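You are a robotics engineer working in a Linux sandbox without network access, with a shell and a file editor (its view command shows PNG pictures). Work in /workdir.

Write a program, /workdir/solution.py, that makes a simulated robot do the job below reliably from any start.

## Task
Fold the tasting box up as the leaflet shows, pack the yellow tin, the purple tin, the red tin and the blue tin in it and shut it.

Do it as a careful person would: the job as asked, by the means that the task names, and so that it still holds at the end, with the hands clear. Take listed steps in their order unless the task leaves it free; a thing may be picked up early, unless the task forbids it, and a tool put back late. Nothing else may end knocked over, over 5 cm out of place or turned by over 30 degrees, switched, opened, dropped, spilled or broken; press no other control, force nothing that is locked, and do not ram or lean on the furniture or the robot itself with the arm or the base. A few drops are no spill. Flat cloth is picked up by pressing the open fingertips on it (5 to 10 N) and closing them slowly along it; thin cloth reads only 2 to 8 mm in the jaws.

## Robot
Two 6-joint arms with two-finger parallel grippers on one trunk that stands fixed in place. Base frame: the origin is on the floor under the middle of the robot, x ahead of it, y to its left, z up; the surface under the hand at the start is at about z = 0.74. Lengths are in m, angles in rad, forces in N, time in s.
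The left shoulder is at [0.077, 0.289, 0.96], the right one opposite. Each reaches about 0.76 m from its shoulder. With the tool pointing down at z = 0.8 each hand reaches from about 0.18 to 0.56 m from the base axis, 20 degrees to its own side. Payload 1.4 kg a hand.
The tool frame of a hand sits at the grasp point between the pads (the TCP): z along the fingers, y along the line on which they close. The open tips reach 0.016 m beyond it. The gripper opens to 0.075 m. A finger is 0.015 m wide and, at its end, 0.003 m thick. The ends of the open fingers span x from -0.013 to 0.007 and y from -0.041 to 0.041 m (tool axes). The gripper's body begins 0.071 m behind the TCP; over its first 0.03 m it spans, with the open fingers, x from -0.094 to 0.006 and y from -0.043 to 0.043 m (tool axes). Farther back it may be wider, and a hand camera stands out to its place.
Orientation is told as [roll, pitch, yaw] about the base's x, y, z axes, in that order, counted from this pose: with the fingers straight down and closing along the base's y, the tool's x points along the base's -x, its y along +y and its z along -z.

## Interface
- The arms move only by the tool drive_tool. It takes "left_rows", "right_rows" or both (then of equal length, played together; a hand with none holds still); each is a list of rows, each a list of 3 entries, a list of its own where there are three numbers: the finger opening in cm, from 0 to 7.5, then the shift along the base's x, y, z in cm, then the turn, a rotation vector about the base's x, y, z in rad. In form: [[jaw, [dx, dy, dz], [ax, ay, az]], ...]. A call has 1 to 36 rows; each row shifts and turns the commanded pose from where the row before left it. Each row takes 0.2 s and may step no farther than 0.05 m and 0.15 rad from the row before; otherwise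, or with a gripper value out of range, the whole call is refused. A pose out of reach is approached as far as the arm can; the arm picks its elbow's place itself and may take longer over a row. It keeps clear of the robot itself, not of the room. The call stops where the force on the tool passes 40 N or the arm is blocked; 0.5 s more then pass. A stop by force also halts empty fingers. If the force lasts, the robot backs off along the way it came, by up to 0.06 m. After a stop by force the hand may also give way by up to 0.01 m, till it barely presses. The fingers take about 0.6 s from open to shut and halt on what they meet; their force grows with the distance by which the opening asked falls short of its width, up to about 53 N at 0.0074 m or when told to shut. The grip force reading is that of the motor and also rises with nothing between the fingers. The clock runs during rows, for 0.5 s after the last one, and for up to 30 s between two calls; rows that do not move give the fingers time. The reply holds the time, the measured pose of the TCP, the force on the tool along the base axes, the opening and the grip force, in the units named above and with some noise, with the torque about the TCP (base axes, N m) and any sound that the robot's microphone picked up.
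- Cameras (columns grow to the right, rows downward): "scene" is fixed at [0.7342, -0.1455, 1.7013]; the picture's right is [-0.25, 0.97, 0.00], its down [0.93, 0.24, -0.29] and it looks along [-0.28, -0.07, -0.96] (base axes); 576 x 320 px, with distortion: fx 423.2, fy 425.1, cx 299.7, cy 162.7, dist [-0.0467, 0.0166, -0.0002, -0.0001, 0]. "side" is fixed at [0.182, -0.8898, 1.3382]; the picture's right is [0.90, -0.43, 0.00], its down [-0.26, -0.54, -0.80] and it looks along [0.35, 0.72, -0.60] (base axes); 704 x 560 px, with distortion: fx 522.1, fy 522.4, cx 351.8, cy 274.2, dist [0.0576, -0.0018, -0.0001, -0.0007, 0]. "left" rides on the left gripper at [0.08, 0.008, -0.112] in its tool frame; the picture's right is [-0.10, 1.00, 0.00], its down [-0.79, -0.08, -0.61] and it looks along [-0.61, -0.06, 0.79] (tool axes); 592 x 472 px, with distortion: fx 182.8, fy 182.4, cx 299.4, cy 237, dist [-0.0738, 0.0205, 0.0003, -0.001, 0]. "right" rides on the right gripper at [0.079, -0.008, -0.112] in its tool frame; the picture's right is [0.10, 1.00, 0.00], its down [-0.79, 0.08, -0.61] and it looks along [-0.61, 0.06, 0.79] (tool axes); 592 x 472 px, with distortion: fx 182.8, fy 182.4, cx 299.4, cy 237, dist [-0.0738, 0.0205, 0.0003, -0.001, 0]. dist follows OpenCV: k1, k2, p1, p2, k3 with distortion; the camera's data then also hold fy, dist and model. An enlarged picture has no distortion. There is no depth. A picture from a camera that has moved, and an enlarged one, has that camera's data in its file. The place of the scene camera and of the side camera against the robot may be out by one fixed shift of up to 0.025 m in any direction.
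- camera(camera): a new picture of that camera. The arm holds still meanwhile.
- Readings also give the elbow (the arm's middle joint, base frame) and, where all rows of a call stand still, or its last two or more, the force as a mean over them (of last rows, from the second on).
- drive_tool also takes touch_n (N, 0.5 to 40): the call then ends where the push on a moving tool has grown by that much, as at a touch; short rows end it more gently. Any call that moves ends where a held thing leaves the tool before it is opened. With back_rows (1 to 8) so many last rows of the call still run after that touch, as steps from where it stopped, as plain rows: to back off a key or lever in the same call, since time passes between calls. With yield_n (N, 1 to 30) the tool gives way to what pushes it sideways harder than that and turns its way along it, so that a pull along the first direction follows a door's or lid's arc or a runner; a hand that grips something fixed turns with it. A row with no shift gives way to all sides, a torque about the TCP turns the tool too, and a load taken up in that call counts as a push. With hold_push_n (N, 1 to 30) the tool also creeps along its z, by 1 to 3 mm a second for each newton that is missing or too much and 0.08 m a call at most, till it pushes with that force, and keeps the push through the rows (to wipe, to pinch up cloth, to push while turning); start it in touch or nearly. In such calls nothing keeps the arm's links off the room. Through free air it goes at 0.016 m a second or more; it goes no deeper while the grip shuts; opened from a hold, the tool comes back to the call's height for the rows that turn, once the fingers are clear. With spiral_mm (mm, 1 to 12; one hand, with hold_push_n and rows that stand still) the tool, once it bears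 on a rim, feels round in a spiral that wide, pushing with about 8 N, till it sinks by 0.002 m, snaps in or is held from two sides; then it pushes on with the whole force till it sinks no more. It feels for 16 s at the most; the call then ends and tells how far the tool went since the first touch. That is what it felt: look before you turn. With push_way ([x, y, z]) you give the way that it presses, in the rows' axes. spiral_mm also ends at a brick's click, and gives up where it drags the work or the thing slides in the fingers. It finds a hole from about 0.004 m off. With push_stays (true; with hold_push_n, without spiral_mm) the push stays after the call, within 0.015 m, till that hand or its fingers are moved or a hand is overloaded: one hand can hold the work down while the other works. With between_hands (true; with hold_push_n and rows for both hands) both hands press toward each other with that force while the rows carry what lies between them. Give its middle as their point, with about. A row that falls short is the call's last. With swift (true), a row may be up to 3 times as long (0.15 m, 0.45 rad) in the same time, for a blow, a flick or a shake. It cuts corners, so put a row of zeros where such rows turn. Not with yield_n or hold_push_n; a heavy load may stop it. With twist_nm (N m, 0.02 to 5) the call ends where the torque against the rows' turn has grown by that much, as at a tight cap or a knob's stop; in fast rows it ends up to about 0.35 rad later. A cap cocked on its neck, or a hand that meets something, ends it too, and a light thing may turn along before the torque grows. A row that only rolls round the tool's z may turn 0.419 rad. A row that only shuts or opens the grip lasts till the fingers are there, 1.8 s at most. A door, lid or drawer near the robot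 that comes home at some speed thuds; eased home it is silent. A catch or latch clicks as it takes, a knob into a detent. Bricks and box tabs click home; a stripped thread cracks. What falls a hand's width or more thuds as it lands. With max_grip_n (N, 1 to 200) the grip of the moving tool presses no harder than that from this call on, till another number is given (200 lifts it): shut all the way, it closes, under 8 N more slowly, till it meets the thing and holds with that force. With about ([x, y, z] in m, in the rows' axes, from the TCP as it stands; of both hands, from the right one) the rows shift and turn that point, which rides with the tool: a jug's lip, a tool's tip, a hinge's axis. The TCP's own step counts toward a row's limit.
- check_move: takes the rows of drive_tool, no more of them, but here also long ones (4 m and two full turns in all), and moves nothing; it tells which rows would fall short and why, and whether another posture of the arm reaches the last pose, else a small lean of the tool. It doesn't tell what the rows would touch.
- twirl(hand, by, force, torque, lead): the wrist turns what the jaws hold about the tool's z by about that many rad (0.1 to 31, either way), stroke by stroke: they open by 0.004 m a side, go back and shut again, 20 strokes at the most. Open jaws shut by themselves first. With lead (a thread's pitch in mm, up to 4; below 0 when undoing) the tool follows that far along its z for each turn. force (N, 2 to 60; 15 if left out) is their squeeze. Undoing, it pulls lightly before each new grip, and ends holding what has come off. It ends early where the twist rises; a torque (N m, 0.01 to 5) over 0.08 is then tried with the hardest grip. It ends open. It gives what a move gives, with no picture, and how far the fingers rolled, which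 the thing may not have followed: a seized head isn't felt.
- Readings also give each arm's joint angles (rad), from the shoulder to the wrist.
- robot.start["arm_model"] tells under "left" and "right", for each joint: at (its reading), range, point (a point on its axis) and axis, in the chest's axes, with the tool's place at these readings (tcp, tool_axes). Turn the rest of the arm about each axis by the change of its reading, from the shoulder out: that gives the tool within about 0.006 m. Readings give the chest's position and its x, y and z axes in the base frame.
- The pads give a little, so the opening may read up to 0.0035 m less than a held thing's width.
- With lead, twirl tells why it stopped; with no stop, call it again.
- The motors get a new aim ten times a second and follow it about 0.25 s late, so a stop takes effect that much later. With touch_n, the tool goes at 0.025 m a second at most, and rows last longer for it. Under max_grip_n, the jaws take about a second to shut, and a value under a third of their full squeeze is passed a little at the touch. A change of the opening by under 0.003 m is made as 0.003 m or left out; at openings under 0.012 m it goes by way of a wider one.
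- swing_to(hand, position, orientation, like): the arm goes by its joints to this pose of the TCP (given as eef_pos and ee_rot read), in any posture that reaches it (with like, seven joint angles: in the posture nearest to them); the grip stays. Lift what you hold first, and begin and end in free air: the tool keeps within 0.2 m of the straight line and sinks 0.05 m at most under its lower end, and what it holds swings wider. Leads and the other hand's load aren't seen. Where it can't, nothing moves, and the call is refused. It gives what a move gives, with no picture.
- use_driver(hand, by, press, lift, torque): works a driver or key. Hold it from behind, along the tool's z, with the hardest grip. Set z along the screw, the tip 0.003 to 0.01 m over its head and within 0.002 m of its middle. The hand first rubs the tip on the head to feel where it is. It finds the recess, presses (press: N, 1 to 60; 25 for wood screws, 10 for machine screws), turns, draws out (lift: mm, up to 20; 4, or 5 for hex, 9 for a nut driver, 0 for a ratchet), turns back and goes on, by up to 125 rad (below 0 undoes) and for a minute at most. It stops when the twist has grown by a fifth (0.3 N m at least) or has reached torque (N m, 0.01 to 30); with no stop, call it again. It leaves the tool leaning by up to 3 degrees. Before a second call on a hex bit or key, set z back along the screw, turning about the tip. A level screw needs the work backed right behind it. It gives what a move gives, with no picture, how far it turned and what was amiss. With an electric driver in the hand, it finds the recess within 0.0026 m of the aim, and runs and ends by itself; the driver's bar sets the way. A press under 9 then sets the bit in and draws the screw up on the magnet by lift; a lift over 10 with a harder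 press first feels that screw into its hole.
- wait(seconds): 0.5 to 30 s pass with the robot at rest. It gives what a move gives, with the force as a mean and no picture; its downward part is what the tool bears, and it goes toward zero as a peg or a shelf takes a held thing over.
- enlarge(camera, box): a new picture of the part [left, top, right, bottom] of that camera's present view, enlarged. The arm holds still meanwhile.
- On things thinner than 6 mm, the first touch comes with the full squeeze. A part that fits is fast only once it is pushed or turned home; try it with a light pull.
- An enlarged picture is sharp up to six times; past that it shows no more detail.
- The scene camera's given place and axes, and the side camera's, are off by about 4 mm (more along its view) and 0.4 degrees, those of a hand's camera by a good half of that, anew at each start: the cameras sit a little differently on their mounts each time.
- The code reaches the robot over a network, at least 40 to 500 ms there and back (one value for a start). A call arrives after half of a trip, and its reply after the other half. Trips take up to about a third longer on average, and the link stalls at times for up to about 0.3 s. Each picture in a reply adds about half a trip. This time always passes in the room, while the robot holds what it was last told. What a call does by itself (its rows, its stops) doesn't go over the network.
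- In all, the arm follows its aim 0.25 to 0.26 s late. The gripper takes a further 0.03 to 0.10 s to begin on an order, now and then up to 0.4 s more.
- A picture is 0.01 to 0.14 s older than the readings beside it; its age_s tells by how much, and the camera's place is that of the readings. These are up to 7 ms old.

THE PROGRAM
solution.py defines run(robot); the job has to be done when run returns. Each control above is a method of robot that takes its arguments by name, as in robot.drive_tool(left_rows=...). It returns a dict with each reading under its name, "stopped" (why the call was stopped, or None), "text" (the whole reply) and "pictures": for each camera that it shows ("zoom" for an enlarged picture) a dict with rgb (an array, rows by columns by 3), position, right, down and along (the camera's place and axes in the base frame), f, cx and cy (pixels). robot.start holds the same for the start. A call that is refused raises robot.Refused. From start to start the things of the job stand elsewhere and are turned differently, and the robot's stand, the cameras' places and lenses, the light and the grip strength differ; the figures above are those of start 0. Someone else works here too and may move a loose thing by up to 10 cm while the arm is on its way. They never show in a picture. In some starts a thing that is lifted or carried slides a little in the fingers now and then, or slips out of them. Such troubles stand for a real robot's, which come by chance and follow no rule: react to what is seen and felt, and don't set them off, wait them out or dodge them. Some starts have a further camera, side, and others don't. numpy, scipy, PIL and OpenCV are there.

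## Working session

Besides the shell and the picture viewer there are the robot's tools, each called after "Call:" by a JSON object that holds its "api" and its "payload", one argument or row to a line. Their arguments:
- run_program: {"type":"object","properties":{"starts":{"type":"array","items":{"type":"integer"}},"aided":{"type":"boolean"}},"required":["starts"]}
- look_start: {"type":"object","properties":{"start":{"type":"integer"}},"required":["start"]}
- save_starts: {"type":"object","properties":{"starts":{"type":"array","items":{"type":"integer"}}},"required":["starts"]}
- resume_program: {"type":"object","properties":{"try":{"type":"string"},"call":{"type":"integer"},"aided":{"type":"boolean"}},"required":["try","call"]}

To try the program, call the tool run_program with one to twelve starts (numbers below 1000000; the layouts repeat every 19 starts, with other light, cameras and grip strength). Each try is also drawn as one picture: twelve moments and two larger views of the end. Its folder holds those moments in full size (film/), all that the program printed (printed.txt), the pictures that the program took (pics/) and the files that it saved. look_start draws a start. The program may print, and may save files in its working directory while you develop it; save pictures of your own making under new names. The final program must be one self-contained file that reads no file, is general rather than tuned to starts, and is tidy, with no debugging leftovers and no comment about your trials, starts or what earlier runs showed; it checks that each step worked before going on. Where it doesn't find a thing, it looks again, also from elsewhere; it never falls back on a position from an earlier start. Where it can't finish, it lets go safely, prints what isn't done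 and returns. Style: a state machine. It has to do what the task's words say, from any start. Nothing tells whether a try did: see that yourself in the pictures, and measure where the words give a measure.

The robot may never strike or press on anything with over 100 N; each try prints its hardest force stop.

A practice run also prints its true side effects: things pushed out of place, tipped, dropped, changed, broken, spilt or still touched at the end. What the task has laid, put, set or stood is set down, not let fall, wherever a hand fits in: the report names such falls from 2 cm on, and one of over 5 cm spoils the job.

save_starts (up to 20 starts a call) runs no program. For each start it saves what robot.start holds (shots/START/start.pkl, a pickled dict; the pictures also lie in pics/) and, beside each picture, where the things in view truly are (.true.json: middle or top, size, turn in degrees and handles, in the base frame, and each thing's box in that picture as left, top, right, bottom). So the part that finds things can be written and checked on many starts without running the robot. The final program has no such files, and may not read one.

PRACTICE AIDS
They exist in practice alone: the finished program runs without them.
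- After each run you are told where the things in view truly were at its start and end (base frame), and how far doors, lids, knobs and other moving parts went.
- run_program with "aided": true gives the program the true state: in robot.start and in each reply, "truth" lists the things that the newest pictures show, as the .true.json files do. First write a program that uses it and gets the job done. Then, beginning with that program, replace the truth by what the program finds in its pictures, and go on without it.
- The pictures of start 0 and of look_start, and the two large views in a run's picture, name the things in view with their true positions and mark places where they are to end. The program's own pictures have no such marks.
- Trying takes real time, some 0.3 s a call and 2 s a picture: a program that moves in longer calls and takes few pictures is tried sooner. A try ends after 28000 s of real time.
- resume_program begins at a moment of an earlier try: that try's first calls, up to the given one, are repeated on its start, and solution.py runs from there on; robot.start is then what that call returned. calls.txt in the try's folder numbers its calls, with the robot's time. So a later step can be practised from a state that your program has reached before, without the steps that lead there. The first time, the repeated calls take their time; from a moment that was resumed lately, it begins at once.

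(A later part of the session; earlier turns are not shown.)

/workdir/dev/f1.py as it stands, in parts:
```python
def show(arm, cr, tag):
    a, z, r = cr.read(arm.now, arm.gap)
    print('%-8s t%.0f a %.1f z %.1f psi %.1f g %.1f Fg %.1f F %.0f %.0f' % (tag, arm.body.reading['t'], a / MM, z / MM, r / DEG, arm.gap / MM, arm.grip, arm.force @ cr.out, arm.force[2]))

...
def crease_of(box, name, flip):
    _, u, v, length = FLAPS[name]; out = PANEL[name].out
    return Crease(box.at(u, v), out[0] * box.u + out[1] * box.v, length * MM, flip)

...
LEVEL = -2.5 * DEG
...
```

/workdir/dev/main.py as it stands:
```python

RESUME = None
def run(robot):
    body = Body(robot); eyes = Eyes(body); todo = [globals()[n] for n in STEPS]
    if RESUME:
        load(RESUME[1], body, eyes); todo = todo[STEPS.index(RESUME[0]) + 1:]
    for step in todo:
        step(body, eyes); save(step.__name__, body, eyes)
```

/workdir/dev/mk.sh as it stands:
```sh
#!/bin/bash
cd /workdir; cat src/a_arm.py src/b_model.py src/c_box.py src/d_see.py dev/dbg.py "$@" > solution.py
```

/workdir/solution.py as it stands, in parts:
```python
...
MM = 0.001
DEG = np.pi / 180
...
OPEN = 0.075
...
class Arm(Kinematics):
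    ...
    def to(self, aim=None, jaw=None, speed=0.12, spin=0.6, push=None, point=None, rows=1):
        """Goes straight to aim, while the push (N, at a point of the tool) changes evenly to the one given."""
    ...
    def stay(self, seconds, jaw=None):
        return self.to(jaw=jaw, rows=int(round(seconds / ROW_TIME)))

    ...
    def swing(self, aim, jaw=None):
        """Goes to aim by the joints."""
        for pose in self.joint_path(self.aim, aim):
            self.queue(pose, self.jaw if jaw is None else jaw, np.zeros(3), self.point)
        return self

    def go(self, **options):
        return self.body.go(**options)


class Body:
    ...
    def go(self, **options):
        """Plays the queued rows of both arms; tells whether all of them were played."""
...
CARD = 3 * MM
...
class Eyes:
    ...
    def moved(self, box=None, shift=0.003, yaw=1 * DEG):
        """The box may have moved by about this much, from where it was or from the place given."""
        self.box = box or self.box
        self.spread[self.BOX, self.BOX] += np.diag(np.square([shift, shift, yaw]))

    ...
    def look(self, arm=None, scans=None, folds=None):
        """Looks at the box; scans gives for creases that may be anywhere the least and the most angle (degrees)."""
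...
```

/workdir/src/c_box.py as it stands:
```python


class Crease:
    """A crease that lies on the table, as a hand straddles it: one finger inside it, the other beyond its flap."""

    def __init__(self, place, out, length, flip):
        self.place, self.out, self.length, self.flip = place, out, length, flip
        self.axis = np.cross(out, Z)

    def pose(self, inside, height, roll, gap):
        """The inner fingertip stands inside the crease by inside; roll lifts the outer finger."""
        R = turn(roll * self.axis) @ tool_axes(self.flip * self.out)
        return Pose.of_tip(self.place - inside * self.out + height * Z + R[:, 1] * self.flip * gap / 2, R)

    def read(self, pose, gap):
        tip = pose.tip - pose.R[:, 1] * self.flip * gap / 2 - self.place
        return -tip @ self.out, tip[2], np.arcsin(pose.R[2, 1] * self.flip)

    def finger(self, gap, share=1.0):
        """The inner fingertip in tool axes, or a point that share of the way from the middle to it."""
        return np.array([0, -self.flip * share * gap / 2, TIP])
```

View /workdir/start0/pics/000_side.png

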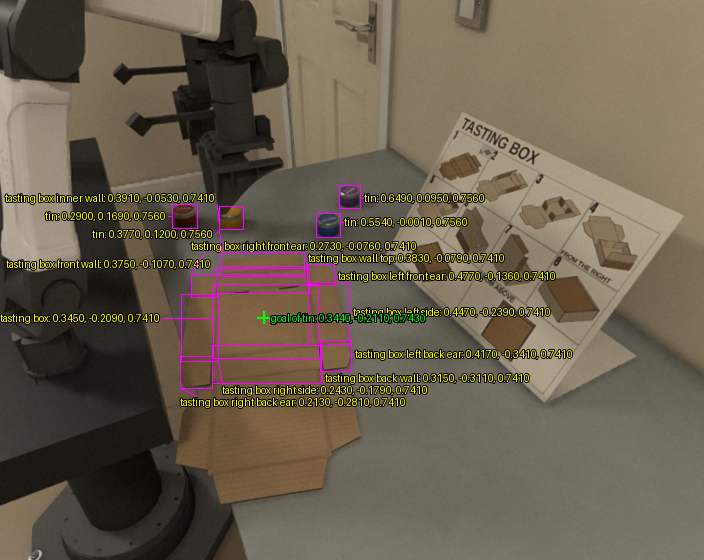

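View /workdir/dev/lay.png

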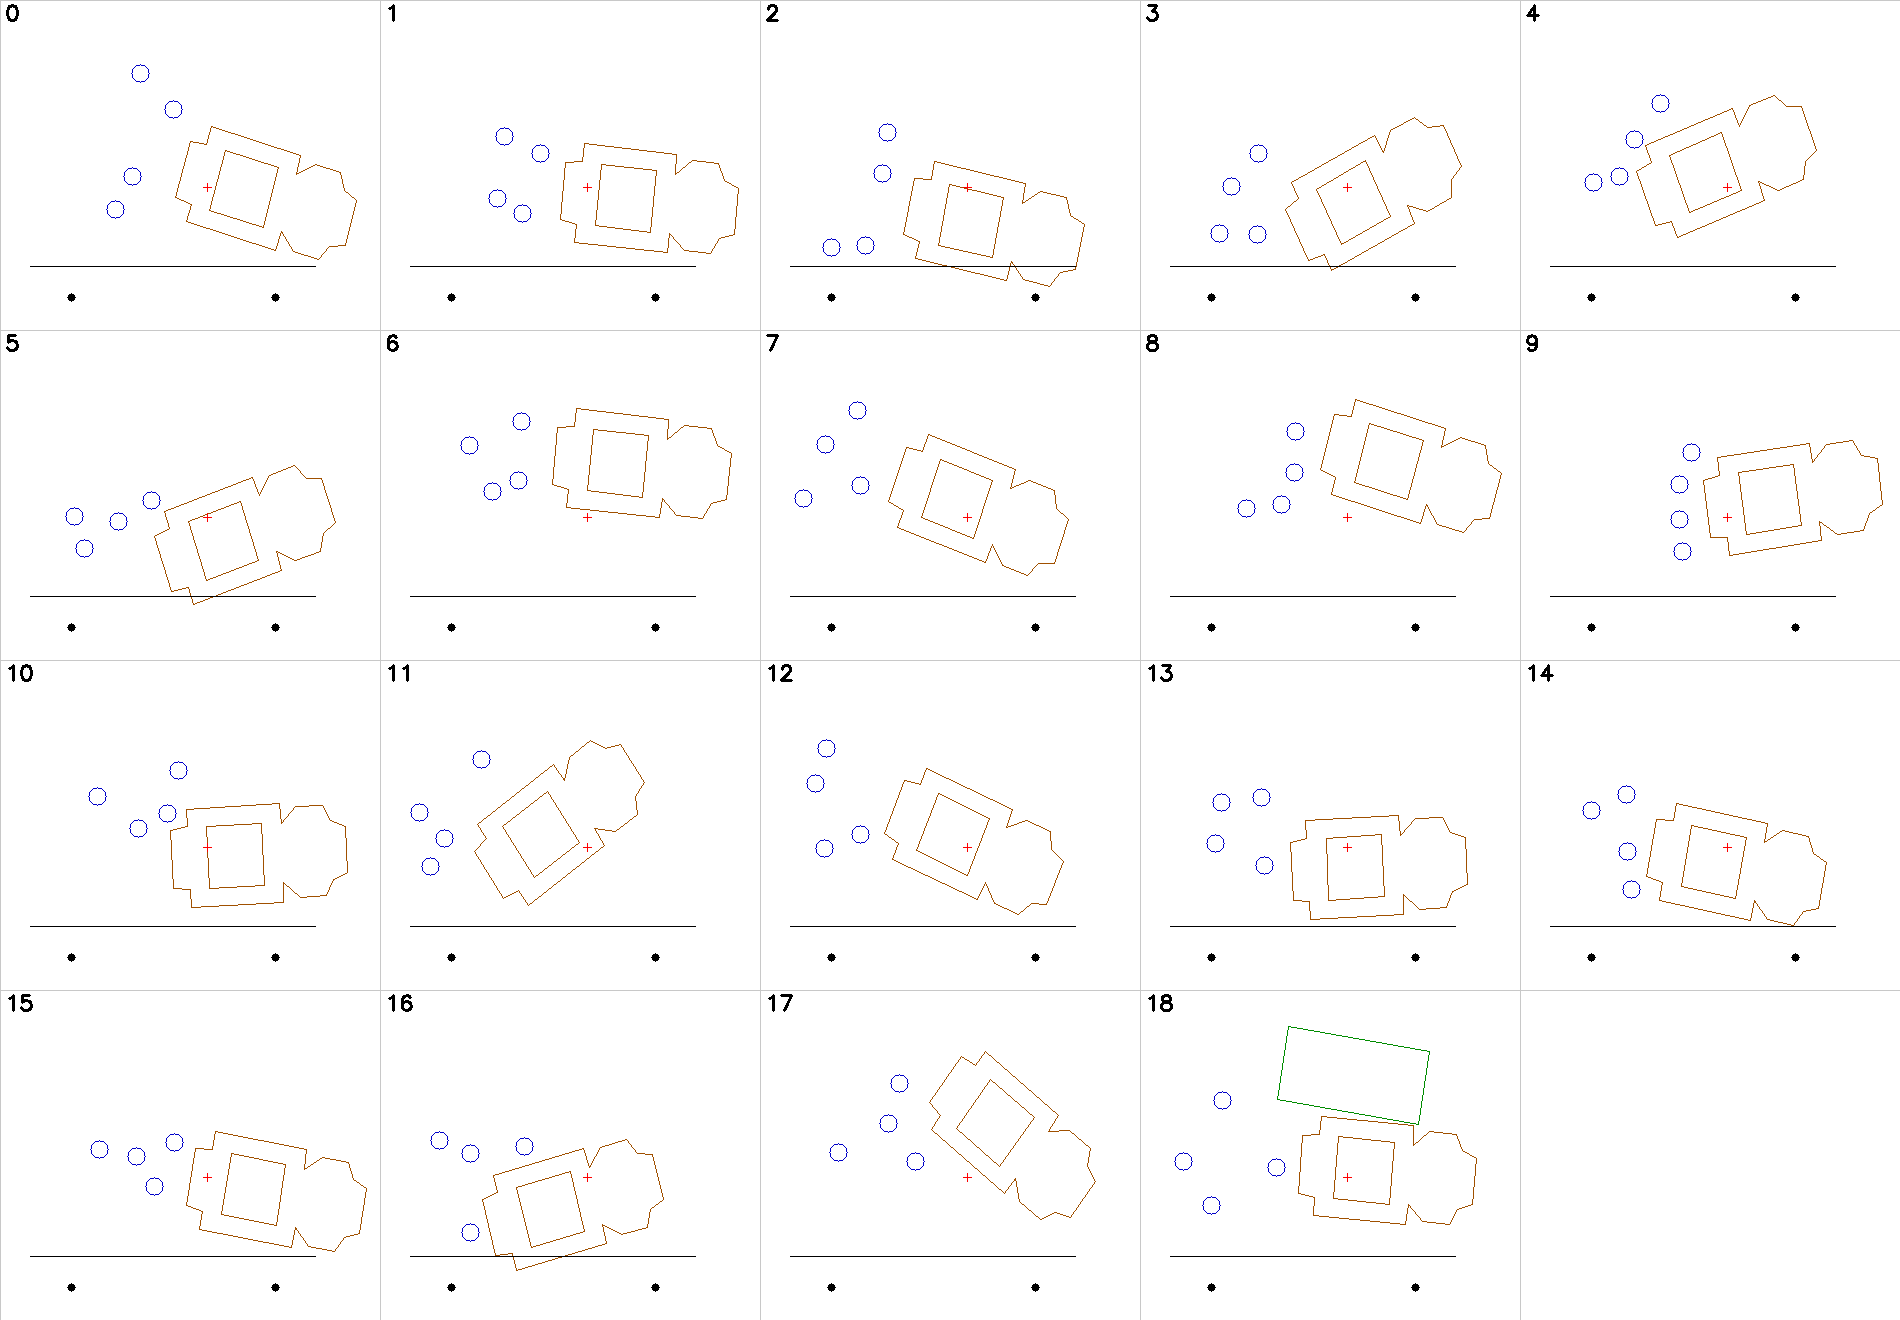

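```bash
cd /workdir && cat runs/028_start7/printed.txt; cat runs/027_start7/printed.txt; ls shots; ls shots/7 shots/7/pics; cat shots/7/pics/*scene.true.json | head -c 5000
```

```text
SAVED begin t2.5
  look3 r q0.93 0.392 -0.073 70 err -6 -2 -0 tilt 0 
hover    t9 a 20.1 z 13.6 psi -2.5 g 75.1 Fg 0.1 F -0 1
down     t11 a 18.0 z 2.2 psi -2.0 g 74.5 Fg 0.1 F -2 24
close    t18 a 15.9 z 2.1 psi -2.2 g 69.4 Fg 11.3 F -0 25
roll     t20 a 17.9 z 2.1 psi 6.6 g 68.6 Fg 15.1 F 2 23
      true rs=12.0 ([0.396, -0.07, 0.741], 0)
roll     t23 a 16.2 z 2.5 psi 15.8 g 66.4 Fg 10.3 F 1 24
      true rs=24.5 ([0.396, -0.07, 0.741], 0)
roll     t26 a 13.4 z 2.7 psi 23.9 g 62.1 Fg 9.0 F 2 23
      true rs=32.6 ([0.396, -0.07, 0.741], 0)
roll     t28 a 8.8 z 3.1 psi 30.4 g 40.8 Fg 0.1 F 0 24
      true rs=11.2 ([0.396, -0.07, 0.741], 0)
  look4 r q0.92 0.391 -0.071 70 err -5 -1 -0 tilt 0 rs=12/11
  look5 r q0.91 0.393 -0.071 70 err -3 -1 -0 tilt 0 
hover    t37 a 18.9 z 14.1 psi -2.2 g 74.8 Fg 0.1 F 1 1
down     t40 a 21.3 z 0.2 psi -2.4 g 74.5 Fg 0.0 F -1 26
close    t41 a 17.9 z -0.0 psi -2.6 g 68.3 Fg 15.6 F -0 24
roll     t44 a 18.5 z 0.6 psi 7.1 g 67.5 Fg 16.3 F 3 23
      true ls=13.6 ([0.398, -0.071, 0.741], 0)
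roll     t46 a 14.9 z 1.1 psi 16.2 g 63.2 Fg 11.2 F 0 25
      true ls=24.4 ([0.398, -0.071, 0.741], 0)
roll     t49 a 1.9 z 1.0 psi 24.3 g 38.9 Fg 0.0 F 1 20
      true ls=8.1 ([0.398, -0.071, 0.741], 0)
  look6 r q0.91 0.394 -0.071 70 err -1 0 0 tilt 0 ls=7/8
SAVED test t52.7
SAVED begin t2.5
  look3 r q0.93 0.392 -0.073 70 err -6 -2 -0 tilt 0 
  look4 r q0.87 0.392 -0.073 70 err -6 -2 -0 tilt 0 rs=1/-0
hover    t8 a 20.6 z 15.1 psi -2.6 g 75.1 Fg 0.0 F 0 1
down     t11 a 17.3 z 2.2 psi -2.1 g 74.5 Fg 0.0 F -2 23
close    t18 a 12.7 z 2.1 psi -2.4 g 65.1 Fg 9.8 F -1 22
roll     t22 a 13.6 z 2.2 psi 14.7 g 63.7 Fg 9.7 F 1 20
  look5 r q0.78 0.391 -0.072 70 err -4 -2 0 tilt 0 rs=22/22
  look6 r q0.86 0.389 -0.071 70 err -6 -1 -0 tilt 0 rs=10/5
hover    t25 a 19.4 z 7.3 psi -1.4 g 74.5 Fg 0.1 F -1 -1
down     t27 a 18.1 z 2.4 psi -1.9 g 74.2 Fg 0.0 F -3 18
close    t29 a 14.5 z 2.2 psi -1.8 g 65.1 Fg 8.2 F 1 15
roll     t33 a 3.5 z 3.9 psi 38.0 g 29.7 Fg 0.1 F -1 16
  look7 r q0.71 0.386 -0.068 70 err -6 -0 -1 tilt 0 rs=6/6
pinch    t36 a 2.9 z 3.7 psi 29.8 g 0.3 Fg 0.0 F 0 7
  look8 r q0.85 0.384 -0.068 70 err -5 -2 -1 tilt 0 rs=96/6
upright  t38 a 4.7 z 4.1 psi -0.6 g 0.3 Fg 0.0 F -2 2
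drag     t41 a -0.8 z 4.5 psi 0.2 g 0.5 Fg 0.0 F 1 1
  look9 r q0.58 0.349 -0.114 78 err -21 -25 1 tilt 0 rs=60/6
over     t48 a 0.1 z 7.8 psi 45.8 g 0.0 Fg 0.0 F 1 8
  look10 r q0.63 0.353 -0.111 77 err -17 -22 0 tilt 0 rs=112/6
  look11 r q0.52 0.356 -0.107 77 err -14 -25 1 tilt 0 rs=50/5
  look12 r q0.60 0.361 -0.095 76 err -9 -13 0 tilt 0 rs=50/5
  look13 r q0.54 0.361 -0.095 76 err -9 -13 0 tilt 0 rs=50/5 ls=3/0
hover    t57 a 19.2 z 14.7 psi -2.9 g 74.5 Fg 0.2 F -0 1
down     t60 a 18.6 z 4.0 psi -3.1 g 74.0 Fg 0.0 F -4 23
close    t62 a 17.4 z 4.2 psi -2.9 g 68.9 Fg 13.9 F 2 23
roll     t67 a 16.8 z 4.2 psi 15.2 g 66.7 Fg 11.4 F -1 23
  look14 r q0.51 0.369 -0.103 76 err -3 -21 0 tilt 0 rs=50/5 ls=0/25
  look15 r q0.32 0.369 -0.071 76 err -3 11 0 tilt 0 rs=50/5 ls=12/8
hover    t70 a 21.3 z 12.3 psi -1.9 g 74.8 Fg 0.1 F -3 -0
down     t74 a 16.2 z 4.3 psi -3.0 g 74.5 Fg 0.0 F -2 17
close    t76 a 14.0 z 4.6 psi -2.6 g 65.3 Fg 10.0 F 2 16
roll     t80 a -0.6 z 5.8 psi 39.6 g 32.1 Fg 0.1 F -4 14
  look16 r q0.63 0.371 -0.078 76 err -1 3 0 tilt 0 rs=50/5 ls=29/14
pinch    t83 a -5.5 z 9.3 psi 31.7 g 0.0 Fg 12.4 F 1 7
  look17 r q0.16 0.443 0.042 73 err 70 123 -3 tilt 0 rs=50/5 ls=111/14
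over     t91 a -0.9 z 12.0 psi 46.8 g 0.0 Fg 13.3 F -1 12
  look18 r q0.00 0.555 0.162 43 err 128 186 -34 tilt 0 rs=50/5 ls=160/14
!! right [0.52  0.019 0.745] [-0.174  0.087  0.108] [ 0.768  1.511  0.276  1.124 -0.386 -0.556]
Traceback (most recent call last):
  File "solution.py", line 905, in run
    step(body, eyes); save(step.__name__, body, eyes)
    ~~~~^^^^^^^^^^^^
  File "solution.py", line 896, in sides
    R.to(cr.pose(2 * MM, CARD + 2 * MM, 0, CARD), push=0, spin=0.5).stay(0.6, jaw=0.04).by(0.08 * Z).go(max_grip_n=200)
    ~~~~^^^^^^^^^^^^^^^^^^^^^^^^^^^^^^^^^^^^^^^^^^^^^^^^^^^^^^^^^^^
  File "solution.py", line 259, in to
    self.queue(start.toward(aim, t), jaw, old_push + t * (push - old_push), old_point + t * (point - old_point))
    ~~~~~~~~~~^^^^^^^^^^^^^^^^^^^^^^^^^^^^^^^^^^^^^^^^^^^^^^^^^^^^^^^^^^^^^^^^^^^^^^^^^^^^^^^^^^^^^^^^^^^^^^^^^^
  File "solution.py", line 777, in _loud_queue
    _queue(self, aim, jaw, push, point)
    ~~~~~~^^^^^^^^^^^^^^^^^^^^^^^^^^^^^
  File "solution.py", line 242, in queue
    command = self.loaded(aim, push, point)
  File "solution.py", line 236, in loaded
    raise Trouble("the %s arm cannot reach there" % self.name)
<run_path>.Trouble: the right arm cannot reach there
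0
1
10
11
12
13
14
15
16
17
18
2
3
4
5
6
7
8
9
shots/7:
pics
start.pkl

shots/7/pics:
000_left.json
000_left.png
000_left.true.json
000_right.json
000_right.png
000_right.true.json
000_scene.json
000_scene.png
000_scene.true.json
000_side.json
000_side.png
000_side.true.json
{"time_s": 0.0, "things": [{"name": "tasting box", "centre": [0.398, -0.071, 0.741], "size": [0.163, 0.163, 0.003], "yaw": 160.0, "tilt": 0, "foot_top_z": [0.74, 0.743], "box": [198, 150, 277, 226]}, {"name": "tin", "centre": [0.63, 0.222, 0.756], "size": [0.048, 0.048, 0.033], "yaw": 114.0, "tilt": 0, "foot_top_z": [0.74, 0.773], "box": [353, 258, 374, 279]}, {"name": "tasting box inside", "top": [0.397, -0.072, 0.743], "size": [0.136, 0.126], "yaw": 160.0}, {"name": "tin", "centre": [0.432, 0.213, 0.756], "size": [0.048, 0.048, 0.033], "yaw": -101.0, "tilt": 0, "foot_top_z": [0.74, 0.773], "box": [339, 178, 360, 199]}, {"name": "tin", "centre": [0.398, 0.382, 0.756], "size": [0.048, 0.048, 0.033], "yaw": 32.0, "tilt": 0, "foot_top_z": [0.74, 0.773], "box": [402, 159, 424, 180]}, {"name": "tin", "centre": [0.54, 0.317, 0.756], "size": [0.048, 0.048, 0.033], "yaw": -172.0, "tilt": 0, "foot_top_z": [0.74, 0.773], "box": [386, 217, 408, 238]}, {"name": "tasting box right side", "centre": [0.297, -0.034, 0.741], "moves": "turns", "axis": [0.34, 0.94, 0.0], "pivot": [0.321, -0.043, 0.741], "now": -0.0, "shut_open": [90.0, 0.0], "box": [218, 139, 281, 164]}, {"name": "tasting box right back ear", "centre": [0.261, -0.134, 0.741], "handles": [[0.258, -0.156, 0.741]], "moves": "turns", "axis": [-0.94, 0.34, 0.0], "pivot": [0.27, -0.108, 0.741], "now": 0.0, "shut_open": [90.0, 0.0], "box": [198, 137, 222, 149]}, {"name": "tasting box right front ear", "centre": [0.334, 0.067, 0.741], "handles": [[0.346, 0.086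, 0.741]], "moves": "turns", "axis": [0.94, -0.34, 0.0], "pivot": [0.323, 0.039, 0.741], "now": -0.0, "shut_open": [90.0, 0.0], "box": [276, 147, 301, 169]}, {"name": "tasting box back wall", "centre": [0.361, -0.171, 0.741], "moves": "turns", "axis": [-0.94, 0.34, 0.0], "pivot": [0.37, -0.147, 0.741], "now": -0.0, "shut_open": [90.0, 0.0], "box": [179, 145, 217, 209]}, {"name": "tasting box front wall", "centre": [0.434, 0.03, 0.741], "moves": "turns", "axis": [0.94, -0.34, 0.0], "pivot": [0.425, 0.006, 0.741], "now": -0.0, "shut_open": [90.0, 0.0], "box": [259, 164, 295, 232]}, {"name": "tasting box right lid wing", "centre": [0.235, -0.237, 0.741], "handles": [[0.217, -0.243, 0.741]], "moves": "turns", "axis": [0.34, 0.94, 0.0], "pivot": [0.254, -0.24, 0.741], "now": 0.0, "shut_open": [90.0, 0.0], "box": [147, 121, 197, 146]}, {"name": "tasting box wall top", "centre": [0.444, 0.056, 0.741], "moves": "turns", "axis": [0.94, -0.34, 0.0], "pivot": [0.442, 0.053, 0.741], "now": -0.0, "shut_open": [90.0, 0.0], "box": [279, 170, 297, 230]}, {"name": "tasting box inner wall", "centre": [0.453, 0.083, 0.741], "handles": [[0.459, 0.098, 0.741]], "moves": "turns", "axis": [0.94, -0.34, 0.0], "pivot": [0.445, 0.059, 0.741], "now": -0.0, "shut_open": [90.0, 0.0], "box": [282, 171, 315, 234]}, {"name": "tasting box lid", "centre": [0.327, -0.267, 0.741], "moves": "turns", "axis": [-0.94, 0.34, 0.0], "pivot": [0.353, -0.194, 0.741], "now": -0.0, "shut_open": [90.0, 0.0], "box": [124, 133, 199, 203]}, {"name": "tasting box left side", "centre": [0.498, -0.107, 0.741], "moves": "turns", "axis": [-0.34, -0.94, 0.0], "pivot": [0.474, -0.099, 0.741], "now": -0.0, "shut_open": [90.0, 0.0], "box": [193, 209, 259, 245]}]}
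```

```bash
cd /workdir && cat >> src/c_box.py <<'EOF'

    def hold(self, depth, gap, roll):
        """The pose with the flap's edge this deep on the outer pad and the inner fingertip on its face, and its angle."""
        span = np.hypot(gap, depth)
        angle = roll + np.arctan2(depth, gap) + np.arcsin(min(1, CARD / span))
        up = self.length - np.sqrt(max(0, span ** 2 - CARD ** 2))
        if up < 0:
            return self.pose(-up, CARD, roll, gap), angle
        inside, height = CARD / 2 * np.sin(angle) - up * np.cos(angle), CARD / 2 * (1 + np.cos(angle)) + up * np.sin(angle)
        return self.pose(inside, max(CARD, height), roll, gap), angle
EOF
cat > dev/f4.py <<'EOF'

def first_lift(eyes, arm, name, flip):
    cr = crease_of(eyes.box, name, flip); L = cr.length; start = OPEN - L - 5 * MM
    arm.to(cr.pose(start, 0.010, LEVEL, OPEN), speed=0.07).go()
    a = cr.read(arm.now, OPEN)[0]
    arm.to(cr.pose(start + (start - a) / 2, CARD - MM, LEVEL - 1 * DEG, OPEN), speed=0.02).to(push=-24 * Z, point=cr.finger(OPEN, 0.6)).go(); show(arm, cr, 'down')
    inside = cr.read(arm.now, OPEN)[0]; g = L + inside
    arm.to(cr.pose(inside, CARD - MM, LEVEL - 1 * DEG, g), jaw=0.04, point=cr.finger(g, 0.7), rows=4).go(max_grip_n=16); show(arm, cr, 'close')
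    g = arm.gap; inside = cr.read(arm.now, g)[0]
    n = 20
    for t in np.arange(1, n + 1) / n:
        arm.to(cr.pose(inside - 2 * MM * t, CARD, LEVEL + t * (21 * DEG - LEVEL), g - t * 4 * MM), spin=9, push=-24 * Z, point=cr.finger(g))
    arm.stay(1.0).go(); show(arm, cr, 'roll')
    inside, _, roll = cr.read(arm.now, arm.gap)
    arm.to(cr.pose(inside + 4 * MM, CARD + 2 * MM, roll, OPEN), jaw=OPEN, push=0, rows=3).to(cr.pose(start, 0.06, LEVEL, OPEN)).go(max_grip_n=200)

def draw_up(eyes, arm, name, flip, press=12, most=30 * DEG):
    cr = crease_of(eyes.box, name, flip); L = cr.length; rest = eyes.box.folds[name]
    gap = L * np.cos(rest) + 14 * MM; level = -np.arcsin(CARD / gap)
    arm.to(cr.pose(3 * MM, 0.012, level, gap), jaw=gap, speed=0.07).go()
    a = cr.read(arm.now, gap)[0]
    arm.to(cr.pose(3 * MM + (3 * MM - a) / 2, CARD - MM, level, gap), speed=0.02).to(push=-press * Z, point=cr.finger(gap, 0.6)).go(); show(arm, cr, 'down')
    depth = L * np.sin(rest); gap = L * np.cos(rest) - 2 * MM
    arm.to(cr.pose(0, CARD, level, gap), jaw=gap, point=cr.finger(gap), rows=3).go(); show(arm, cr, 'close')
    roll = level
    while gap > 0 and arm.grip < 36:
        gap = gap - 5 * MM if gap > 14 * MM else 0
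        roll = min(most, roll + 6 * DEG)
        pose, th = cr.hold(depth, max(CARD, gap + arm.grip / 7000), roll)
        arm.to(pose, jaw=gap, point=cr.finger(gap), rows=3).go(); show(arm, cr, 'draw %.0f' % (th / DEG)); angle(arm.body, arm, name)
        if arm.grip < 1.5: break
    return depth

def test(body, eyes):
    arm = body.right
    for s, name in ((1, 'right side'), (-1, 'left side')):
        cr = crease_of(eyes.box, name, s); L = cr.length; start = OPEN - L - 5 * MM
        arm.swing(cr.pose(start, 0.07, LEVEL, OPEN), jaw=OPEN).go(); eyes.look(arm)
        first_lift(eyes, arm, name, s)
        eyes.moved(); eyes.look(arm, {name: (0, 70)})
        for k in range(2):
            draw_up(eyes, arm, name, s, most=(30 if k == 0 else 10) * DEG)
            pinched = arm.gap < 6 * MM and arm.grip > 5
            cr = crease_of(eyes.box, name, s); a, z, r = cr.read(arm.now, arm.gap)
            arm.to(cr.pose(a + 6 * MM, z + 2 * MM, r, OPEN), jaw=OPEN, push=0, rows=3).to(cr.pose(start, 0.07, LEVEL, OPEN)).go()
            eyes.moved(); eyes.look(arm, {name: (0, 100)})
EOF
dev/mk.sh dev/f1.py dev/f4.py dev/main.py; echo "STEPS=['begin','test']" >> solution.py
```

```text
(no output)
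```

Call:
{"api": "run_program", "payload": {
  "starts": [7],
  "aided": true
}}

```text
start 7: the program ran to its end; ended at 101 s after 75 calls; force stops 1, the hardest at 40 N; side effects: none; picture: runs/029_start7/film.png
truly, at the start (base frame, m): tasting box middle [0.398, -0.071, 0.741], turned 160.0 degrees; tin middle [0.63, 0.222, 0.756], turned 114.0 degrees; tasting box inside top [0.397, -0.072, 0.743], turned 160.0 degrees; tin middle [0.432, 0.213, 0.756], turned -101.0 degrees; tin middle [0.398, 0.382, 0.756], turned 32.0 degrees; tin middle [0.54, 0.317, 0.756], turned -172.0 degrees; tasting box right side middle [0.297, -0.034, 0.741], turned to -0.0 degrees (shut 90.0, open 0.0); tasting box right back ear middle [0.261, -0.134, 0.741], turned to 0.0 degrees (shut 90.0, open 0.0); tasting box right front ear middle [0.334, 0.067, 0.741], turned to -0.0 degrees (shut 90.0, open 0.0); tasting box back wall middle [0.361, -0.171, 0.741], turned to -0.0 degrees (shut 90.0, open 0.0); tasting box front wall middle [0.434, 0.03, 0.741], turned to -0.0 degrees (shut 90.0, open 0.0); tasting box right lid wing middle [0.235, -0.237, 0.741], turned to 0.0 degrees (shut 90.0, open 0.0); tasting box wall top middle [0.444, 0.056, 0.741], turned to -0.0 degrees (shut 90.0, open 0.0); tasting box inner wall middle [0.453, 0.083, 0.741], turned to -0.0 degrees (shut 90.0, open 0.0); tasting box lid middle [0.327, -0.267, 0.741], turned to -0.0 degrees (shut 90.0, open 0.0); tasting box left side middle [0.498, -0.107, 0.741], turned to -0.0 degrees (shut 90.0, open 0.0)
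truly, at the end (base frame, m): tasting box middle [0.373, -0.07, 0.742], turned 163.0 degrees; tin middle [0.63, 0.222, 0.756], turned 114.0 degrees; tasting box inside top [0.372, -0.072, 0.743], turned 163.0 degrees; tin middle [0.432, 0.213, 0.756], turned -101.0 degrees; tin middle [0.398, 0.382, 0.756], turned 32.0 degrees; tin middle [0.54, 0.317, 0.756], turned -172.0 degrees; tasting box left side middle [0.467, -0.099, 0.76], turned to 46.5 degrees (shut 90.0, open 0.0); tasting box left back ear middle [0.437, -0.2, 0.76], turned to 0.1 degrees (shut 90.0, open 0.0); tasting box left front ear middle [0.498, 0.004, 0.76], turned to 0.0 degrees (shut 90.0, open 0.0); tasting box back wall middle [0.342, -0.172, 0.742], turned to 0.0 degrees (shut 90.0, open 0.0); tasting box front wall middle [0.404, 0.032, 0.742], turned to 0.0 degrees (shut 90.0, open 0.0); box leaflet middle [0.707, -0.105, 0.873], turned -85.0 degrees; tasting box wall top middle [0.412, 0.059, 0.742], turned to -0.0 degrees (shut 90.0, open 0.0); tasting box left lid wing middle [0.404, -0.3, 0.742], turned to 0.0 degrees (shut 90.0, open 0.0); tasting box inner wall middle [0.42, 0.086, 0.742], turned to -0.0 degrees (shut 90.0, open 0.0); tasting box right side middle [0.283, -0.043, 0.764], turned to 61.4 degrees (shut 90.0, open 0.0)
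truly, parts that move: tasting box right side turns from 90 (shut) to 0 (open) degrees: -0 at the start, -0 to 121.6 on the way, 61.4 at the end; tasting box right back ear turns from 90 (shut) to 0 (open) degrees: 0 at the start, 0 to 0 on the way, 0 at the end; tasting box right front ear turns from 90 (shut) to 0 (open) degrees: -0 at the start, -0 to -0 on the way, 0 at the end; tasting box back wall turns from 90 (shut) to 0 (open) degrees: -0 at the start, -0 to 0.1 on the way, 0 at the end; tasting box front wall turns from 90 (shut) to 0 (open) degrees: -0 at the start, -0 to 0.2 on the way, 0 at the end; tasting box right lid wing turns from 90 (shut) to 0 (open) degrees: 0 at the start, 0 to 0 on the way, 0 at the end; tasting box wall top turns from 90 (shut) to 0 (open) degrees: -0 at the start, -0 to -0 on the way, -0 at the end; tasting box inner wall turns from 90 (shut) to 0 (open) degrees: -0 at the start, -0 to -0 on the way, -0 at the end
-0.069, 0.741], 0)
draw 72  t38 a -11.3 z 28.3 psi 29.5 g 16.2 Fg 20.9 F 3 10
      true rs=63.5 ([0.396, -0.069, 0.741], 0)
draw 120 t40 a 24.4 z 33.3 psi 28.5 g 2.7 Fg 14.4 F 2 9
      true rs=121.6 ([0.396, -0.069, 0.741], 0)
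  look5 r q0.94 0.395 -0.073 70 err -5 0 -0 tilt 0 rs=63/62
down     t47 a 0.9 z 2.5 psi -4.2 g 36.2 Fg 0.0 F -2 12
close    t48 a -2.4 z 2.2 psi -4.9 g 20.5 Fg 0.7 F 2 12
draw 75  t50 a -3.5 z 2.2 psi 1.9 g 13.8 Fg 0.4 F 2 11
      true rs=76.1 ([0.396, -0.07, 0.741], 0)
  look6 r q0.95 0.396 -0.075 69 err -5 -0 -1 tilt 0 rs=63/62
  look7 r q0.87 0.396 -0.075 69 err -5 -0 -1 tilt 0 
down     t60 a 20.2 z 0.7 psi -2.6 g 74.2 Fg 0.0 F -6 24
close    t62 a 18.3 z 1.0 psi -2.6 g 69.4 Fg 11.4 F -1 24
roll     t68 a 10.4 z 2.0 psi 19.7 g 40.5 Fg 0.0 F -2 22
  look8 r q0.87 0.396 -0.076 69 err -6 -1 -0 tilt 0 ls=6/9
STOP t74 stopped in row 5 (right hand): the force on the tool passed its limit at 40 N (the readings are from after the stop); the commanded pose is now the measured one ['stops so far: 1, the hardest at 40 N', 'stopped in row 5 (right hand): the force on the tool passed its limit at 40 N (the readings are from after the stop); the commanded pose is now the measured one']
down     t74 a 4.3 z 1.4 psi -2.5 g 64.0 Fg 0.1 F -1 1
close    t76 a -2.2 z 2.2 psi -2.5 g 48.1 Fg 0.0 F 4 1
draw 15  t77 a -5.8 z 3.2 psi 2.9 g 43.2 Fg 0.3 F 4 0
      true ls=10.1 ([0.402, -0.076, 0.741], 0)
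  look9 r q0.86 0.395 -0.075 69 err -7 1 -0 tilt 0 ls=5/10
down     t83 a 3.9 z 0.8 psi -2.8 g 64.0 Fg 0.1 F 1 13
close    t84 a -2.0 z 1.2 psi -2.8 g 48.6 Fg 3.7 F 2 12
draw 13  t86 a -5.0 z 2.7 psi 2.5 g 44.0 Fg 8.1 F 3 12
      true ls=16.7 ([0.401, -0.075, 0.741], 0)
draw 20  t88 a -7.8 z 4.6 psi 7.8 g 39.7 Fg 8.7 F 3 12
      true ls=23.5 ([0.401, -0.075, 0.741], 0)
draw 23  t89 a -10.8 z 6.3 psi 8.5 g 35.4 Fg 14.4 F 1 12
      true ls=25.8 ([0.401, -0.075, 0.741], 0)
draw 25  t91 a -14.8 z 9.1 psi 8.7 g 30.5 Fg 16.5 F 2 12
      true ls=28.5 ([0.4, -0.075, 0.741], 0)
draw 27  t93 a -19.7 z 11.6 psi 8.9 g 25.1 Fg 11.3 F 1 11
      true ls=27.9 ([0.4, -0.075, 0.741], 0)
draw 32  t95 a -21.2 z 12.9 psi 8.6 g 22.7 Fg 26.3 F 1 11
      true ls=29.1 ([0.4, -0.075, 0.741], 0)
draw 36  t97 a -23.9 z 17.7 psi 8.8 g 17.5 Fg 27.0 F 0 10
      true ls=34.4 ([0.4, -0.075, 0.741], 0)
draw 90  t99 a 4.8 z 42.7 psi 8.4 g 2.2 Fg 53.6 F 0 12
      true ls=96.0 ([0.4, -0.075, 0.741], 0)
  look10 r q0.76 0.369 -0.067 73 err -4 3 0 tilt 0 ls=47/46
SAVED test t101.0
```

```bash
cd /workdir && head -28 runs/029_start7/printed.txt
```

```text
SAVED begin t2.5
  look3 r q0.92 0.392 -0.073 70 err -6 -2 -0 tilt 0 
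down     t11 a 18.0 z 1.8 psi -2.0 g 74.5 Fg 0.1 F -3 24
close    t12 a 15.3 z 1.8 psi -2.1 g 69.1 Fg 11.6 F 2 23
roll     t18 a 16.7 z 2.4 psi 19.6 g 66.4 Fg 10.4 F 1 23
  look4 r q0.95 0.390 -0.071 70 err -5 -1 -0 tilt 0 rs=11/10
down     t24 a 0.6 z 1.6 psi -2.2 g 62.9 Fg 0.0 F -0 12
close    t26 a -2.3 z 1.7 psi -2.7 g 48.1 Fg 5.9 F 1 11
draw 20  t27 a -5.7 z 2.9 psi 2.7 g 43.7 Fg 8.9 F 2 8
      true rs=17.0 ([0.394, -0.069, 0.741], 0)
draw 27  t29 a -8.9 z 4.9 psi 8.9 g 38.9 Fg 11.4 F 2 9
      true rs=24.7 ([0.394, -0.069, 0.741], 0)
draw 36  t30 a -11.5 z 7.9 psi 14.3 g 34.8 Fg 16.3 F 2 10
      true rs=31.6 ([0.395, -0.069, 0.741], 0)
draw 45  t32 a -13.1 z 12.4 psi 20.0 g 29.7 Fg 16.1 F 2 10
      true rs=39.8 ([0.395, -0.069, 0.741], 0)
draw 55  t34 a -13.3 z 18.7 psi 25.8 g 24.3 Fg 12.8 F 4 11
      true rs=49.6 ([0.396, -0.069, 0.741], 0)
draw 65  t36 a -12.5 z 22.4 psi 29.4 g 21.3 Fg 20.8 F 3 10
      true rs=55.9 ([0.396, -0.069, 0.741], 0)
draw 72  t38 a -11.3 z 28.3 psi 29.5 g 16.2 Fg 20.9 F 3 10
      true rs=63.5 ([0.396, -0.069, 0.741], 0)
draw 120 t40 a 24.4 z 33.3 psi 28.5 g 2.7 Fg 14.4 F 2 9
      true rs=121.6 ([0.396, -0.069, 0.741], 0)
  look5 r q0.94 0.395 -0.073 70 err -5 0 -0 tilt 0 rs=63/62
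down     t47 a 0.9 z 2.5 psi -4.2 g 36.2 Fg 0.0 F -2 12
close    t48 a -2.4 z 2.2 psi -4.9 g 20.5 Fg 0.7 F 2 12
draw 75  t50 a -3.5 z 2.2 psi 1.9 g 13.8 Fg 0.4 F 2 11
```

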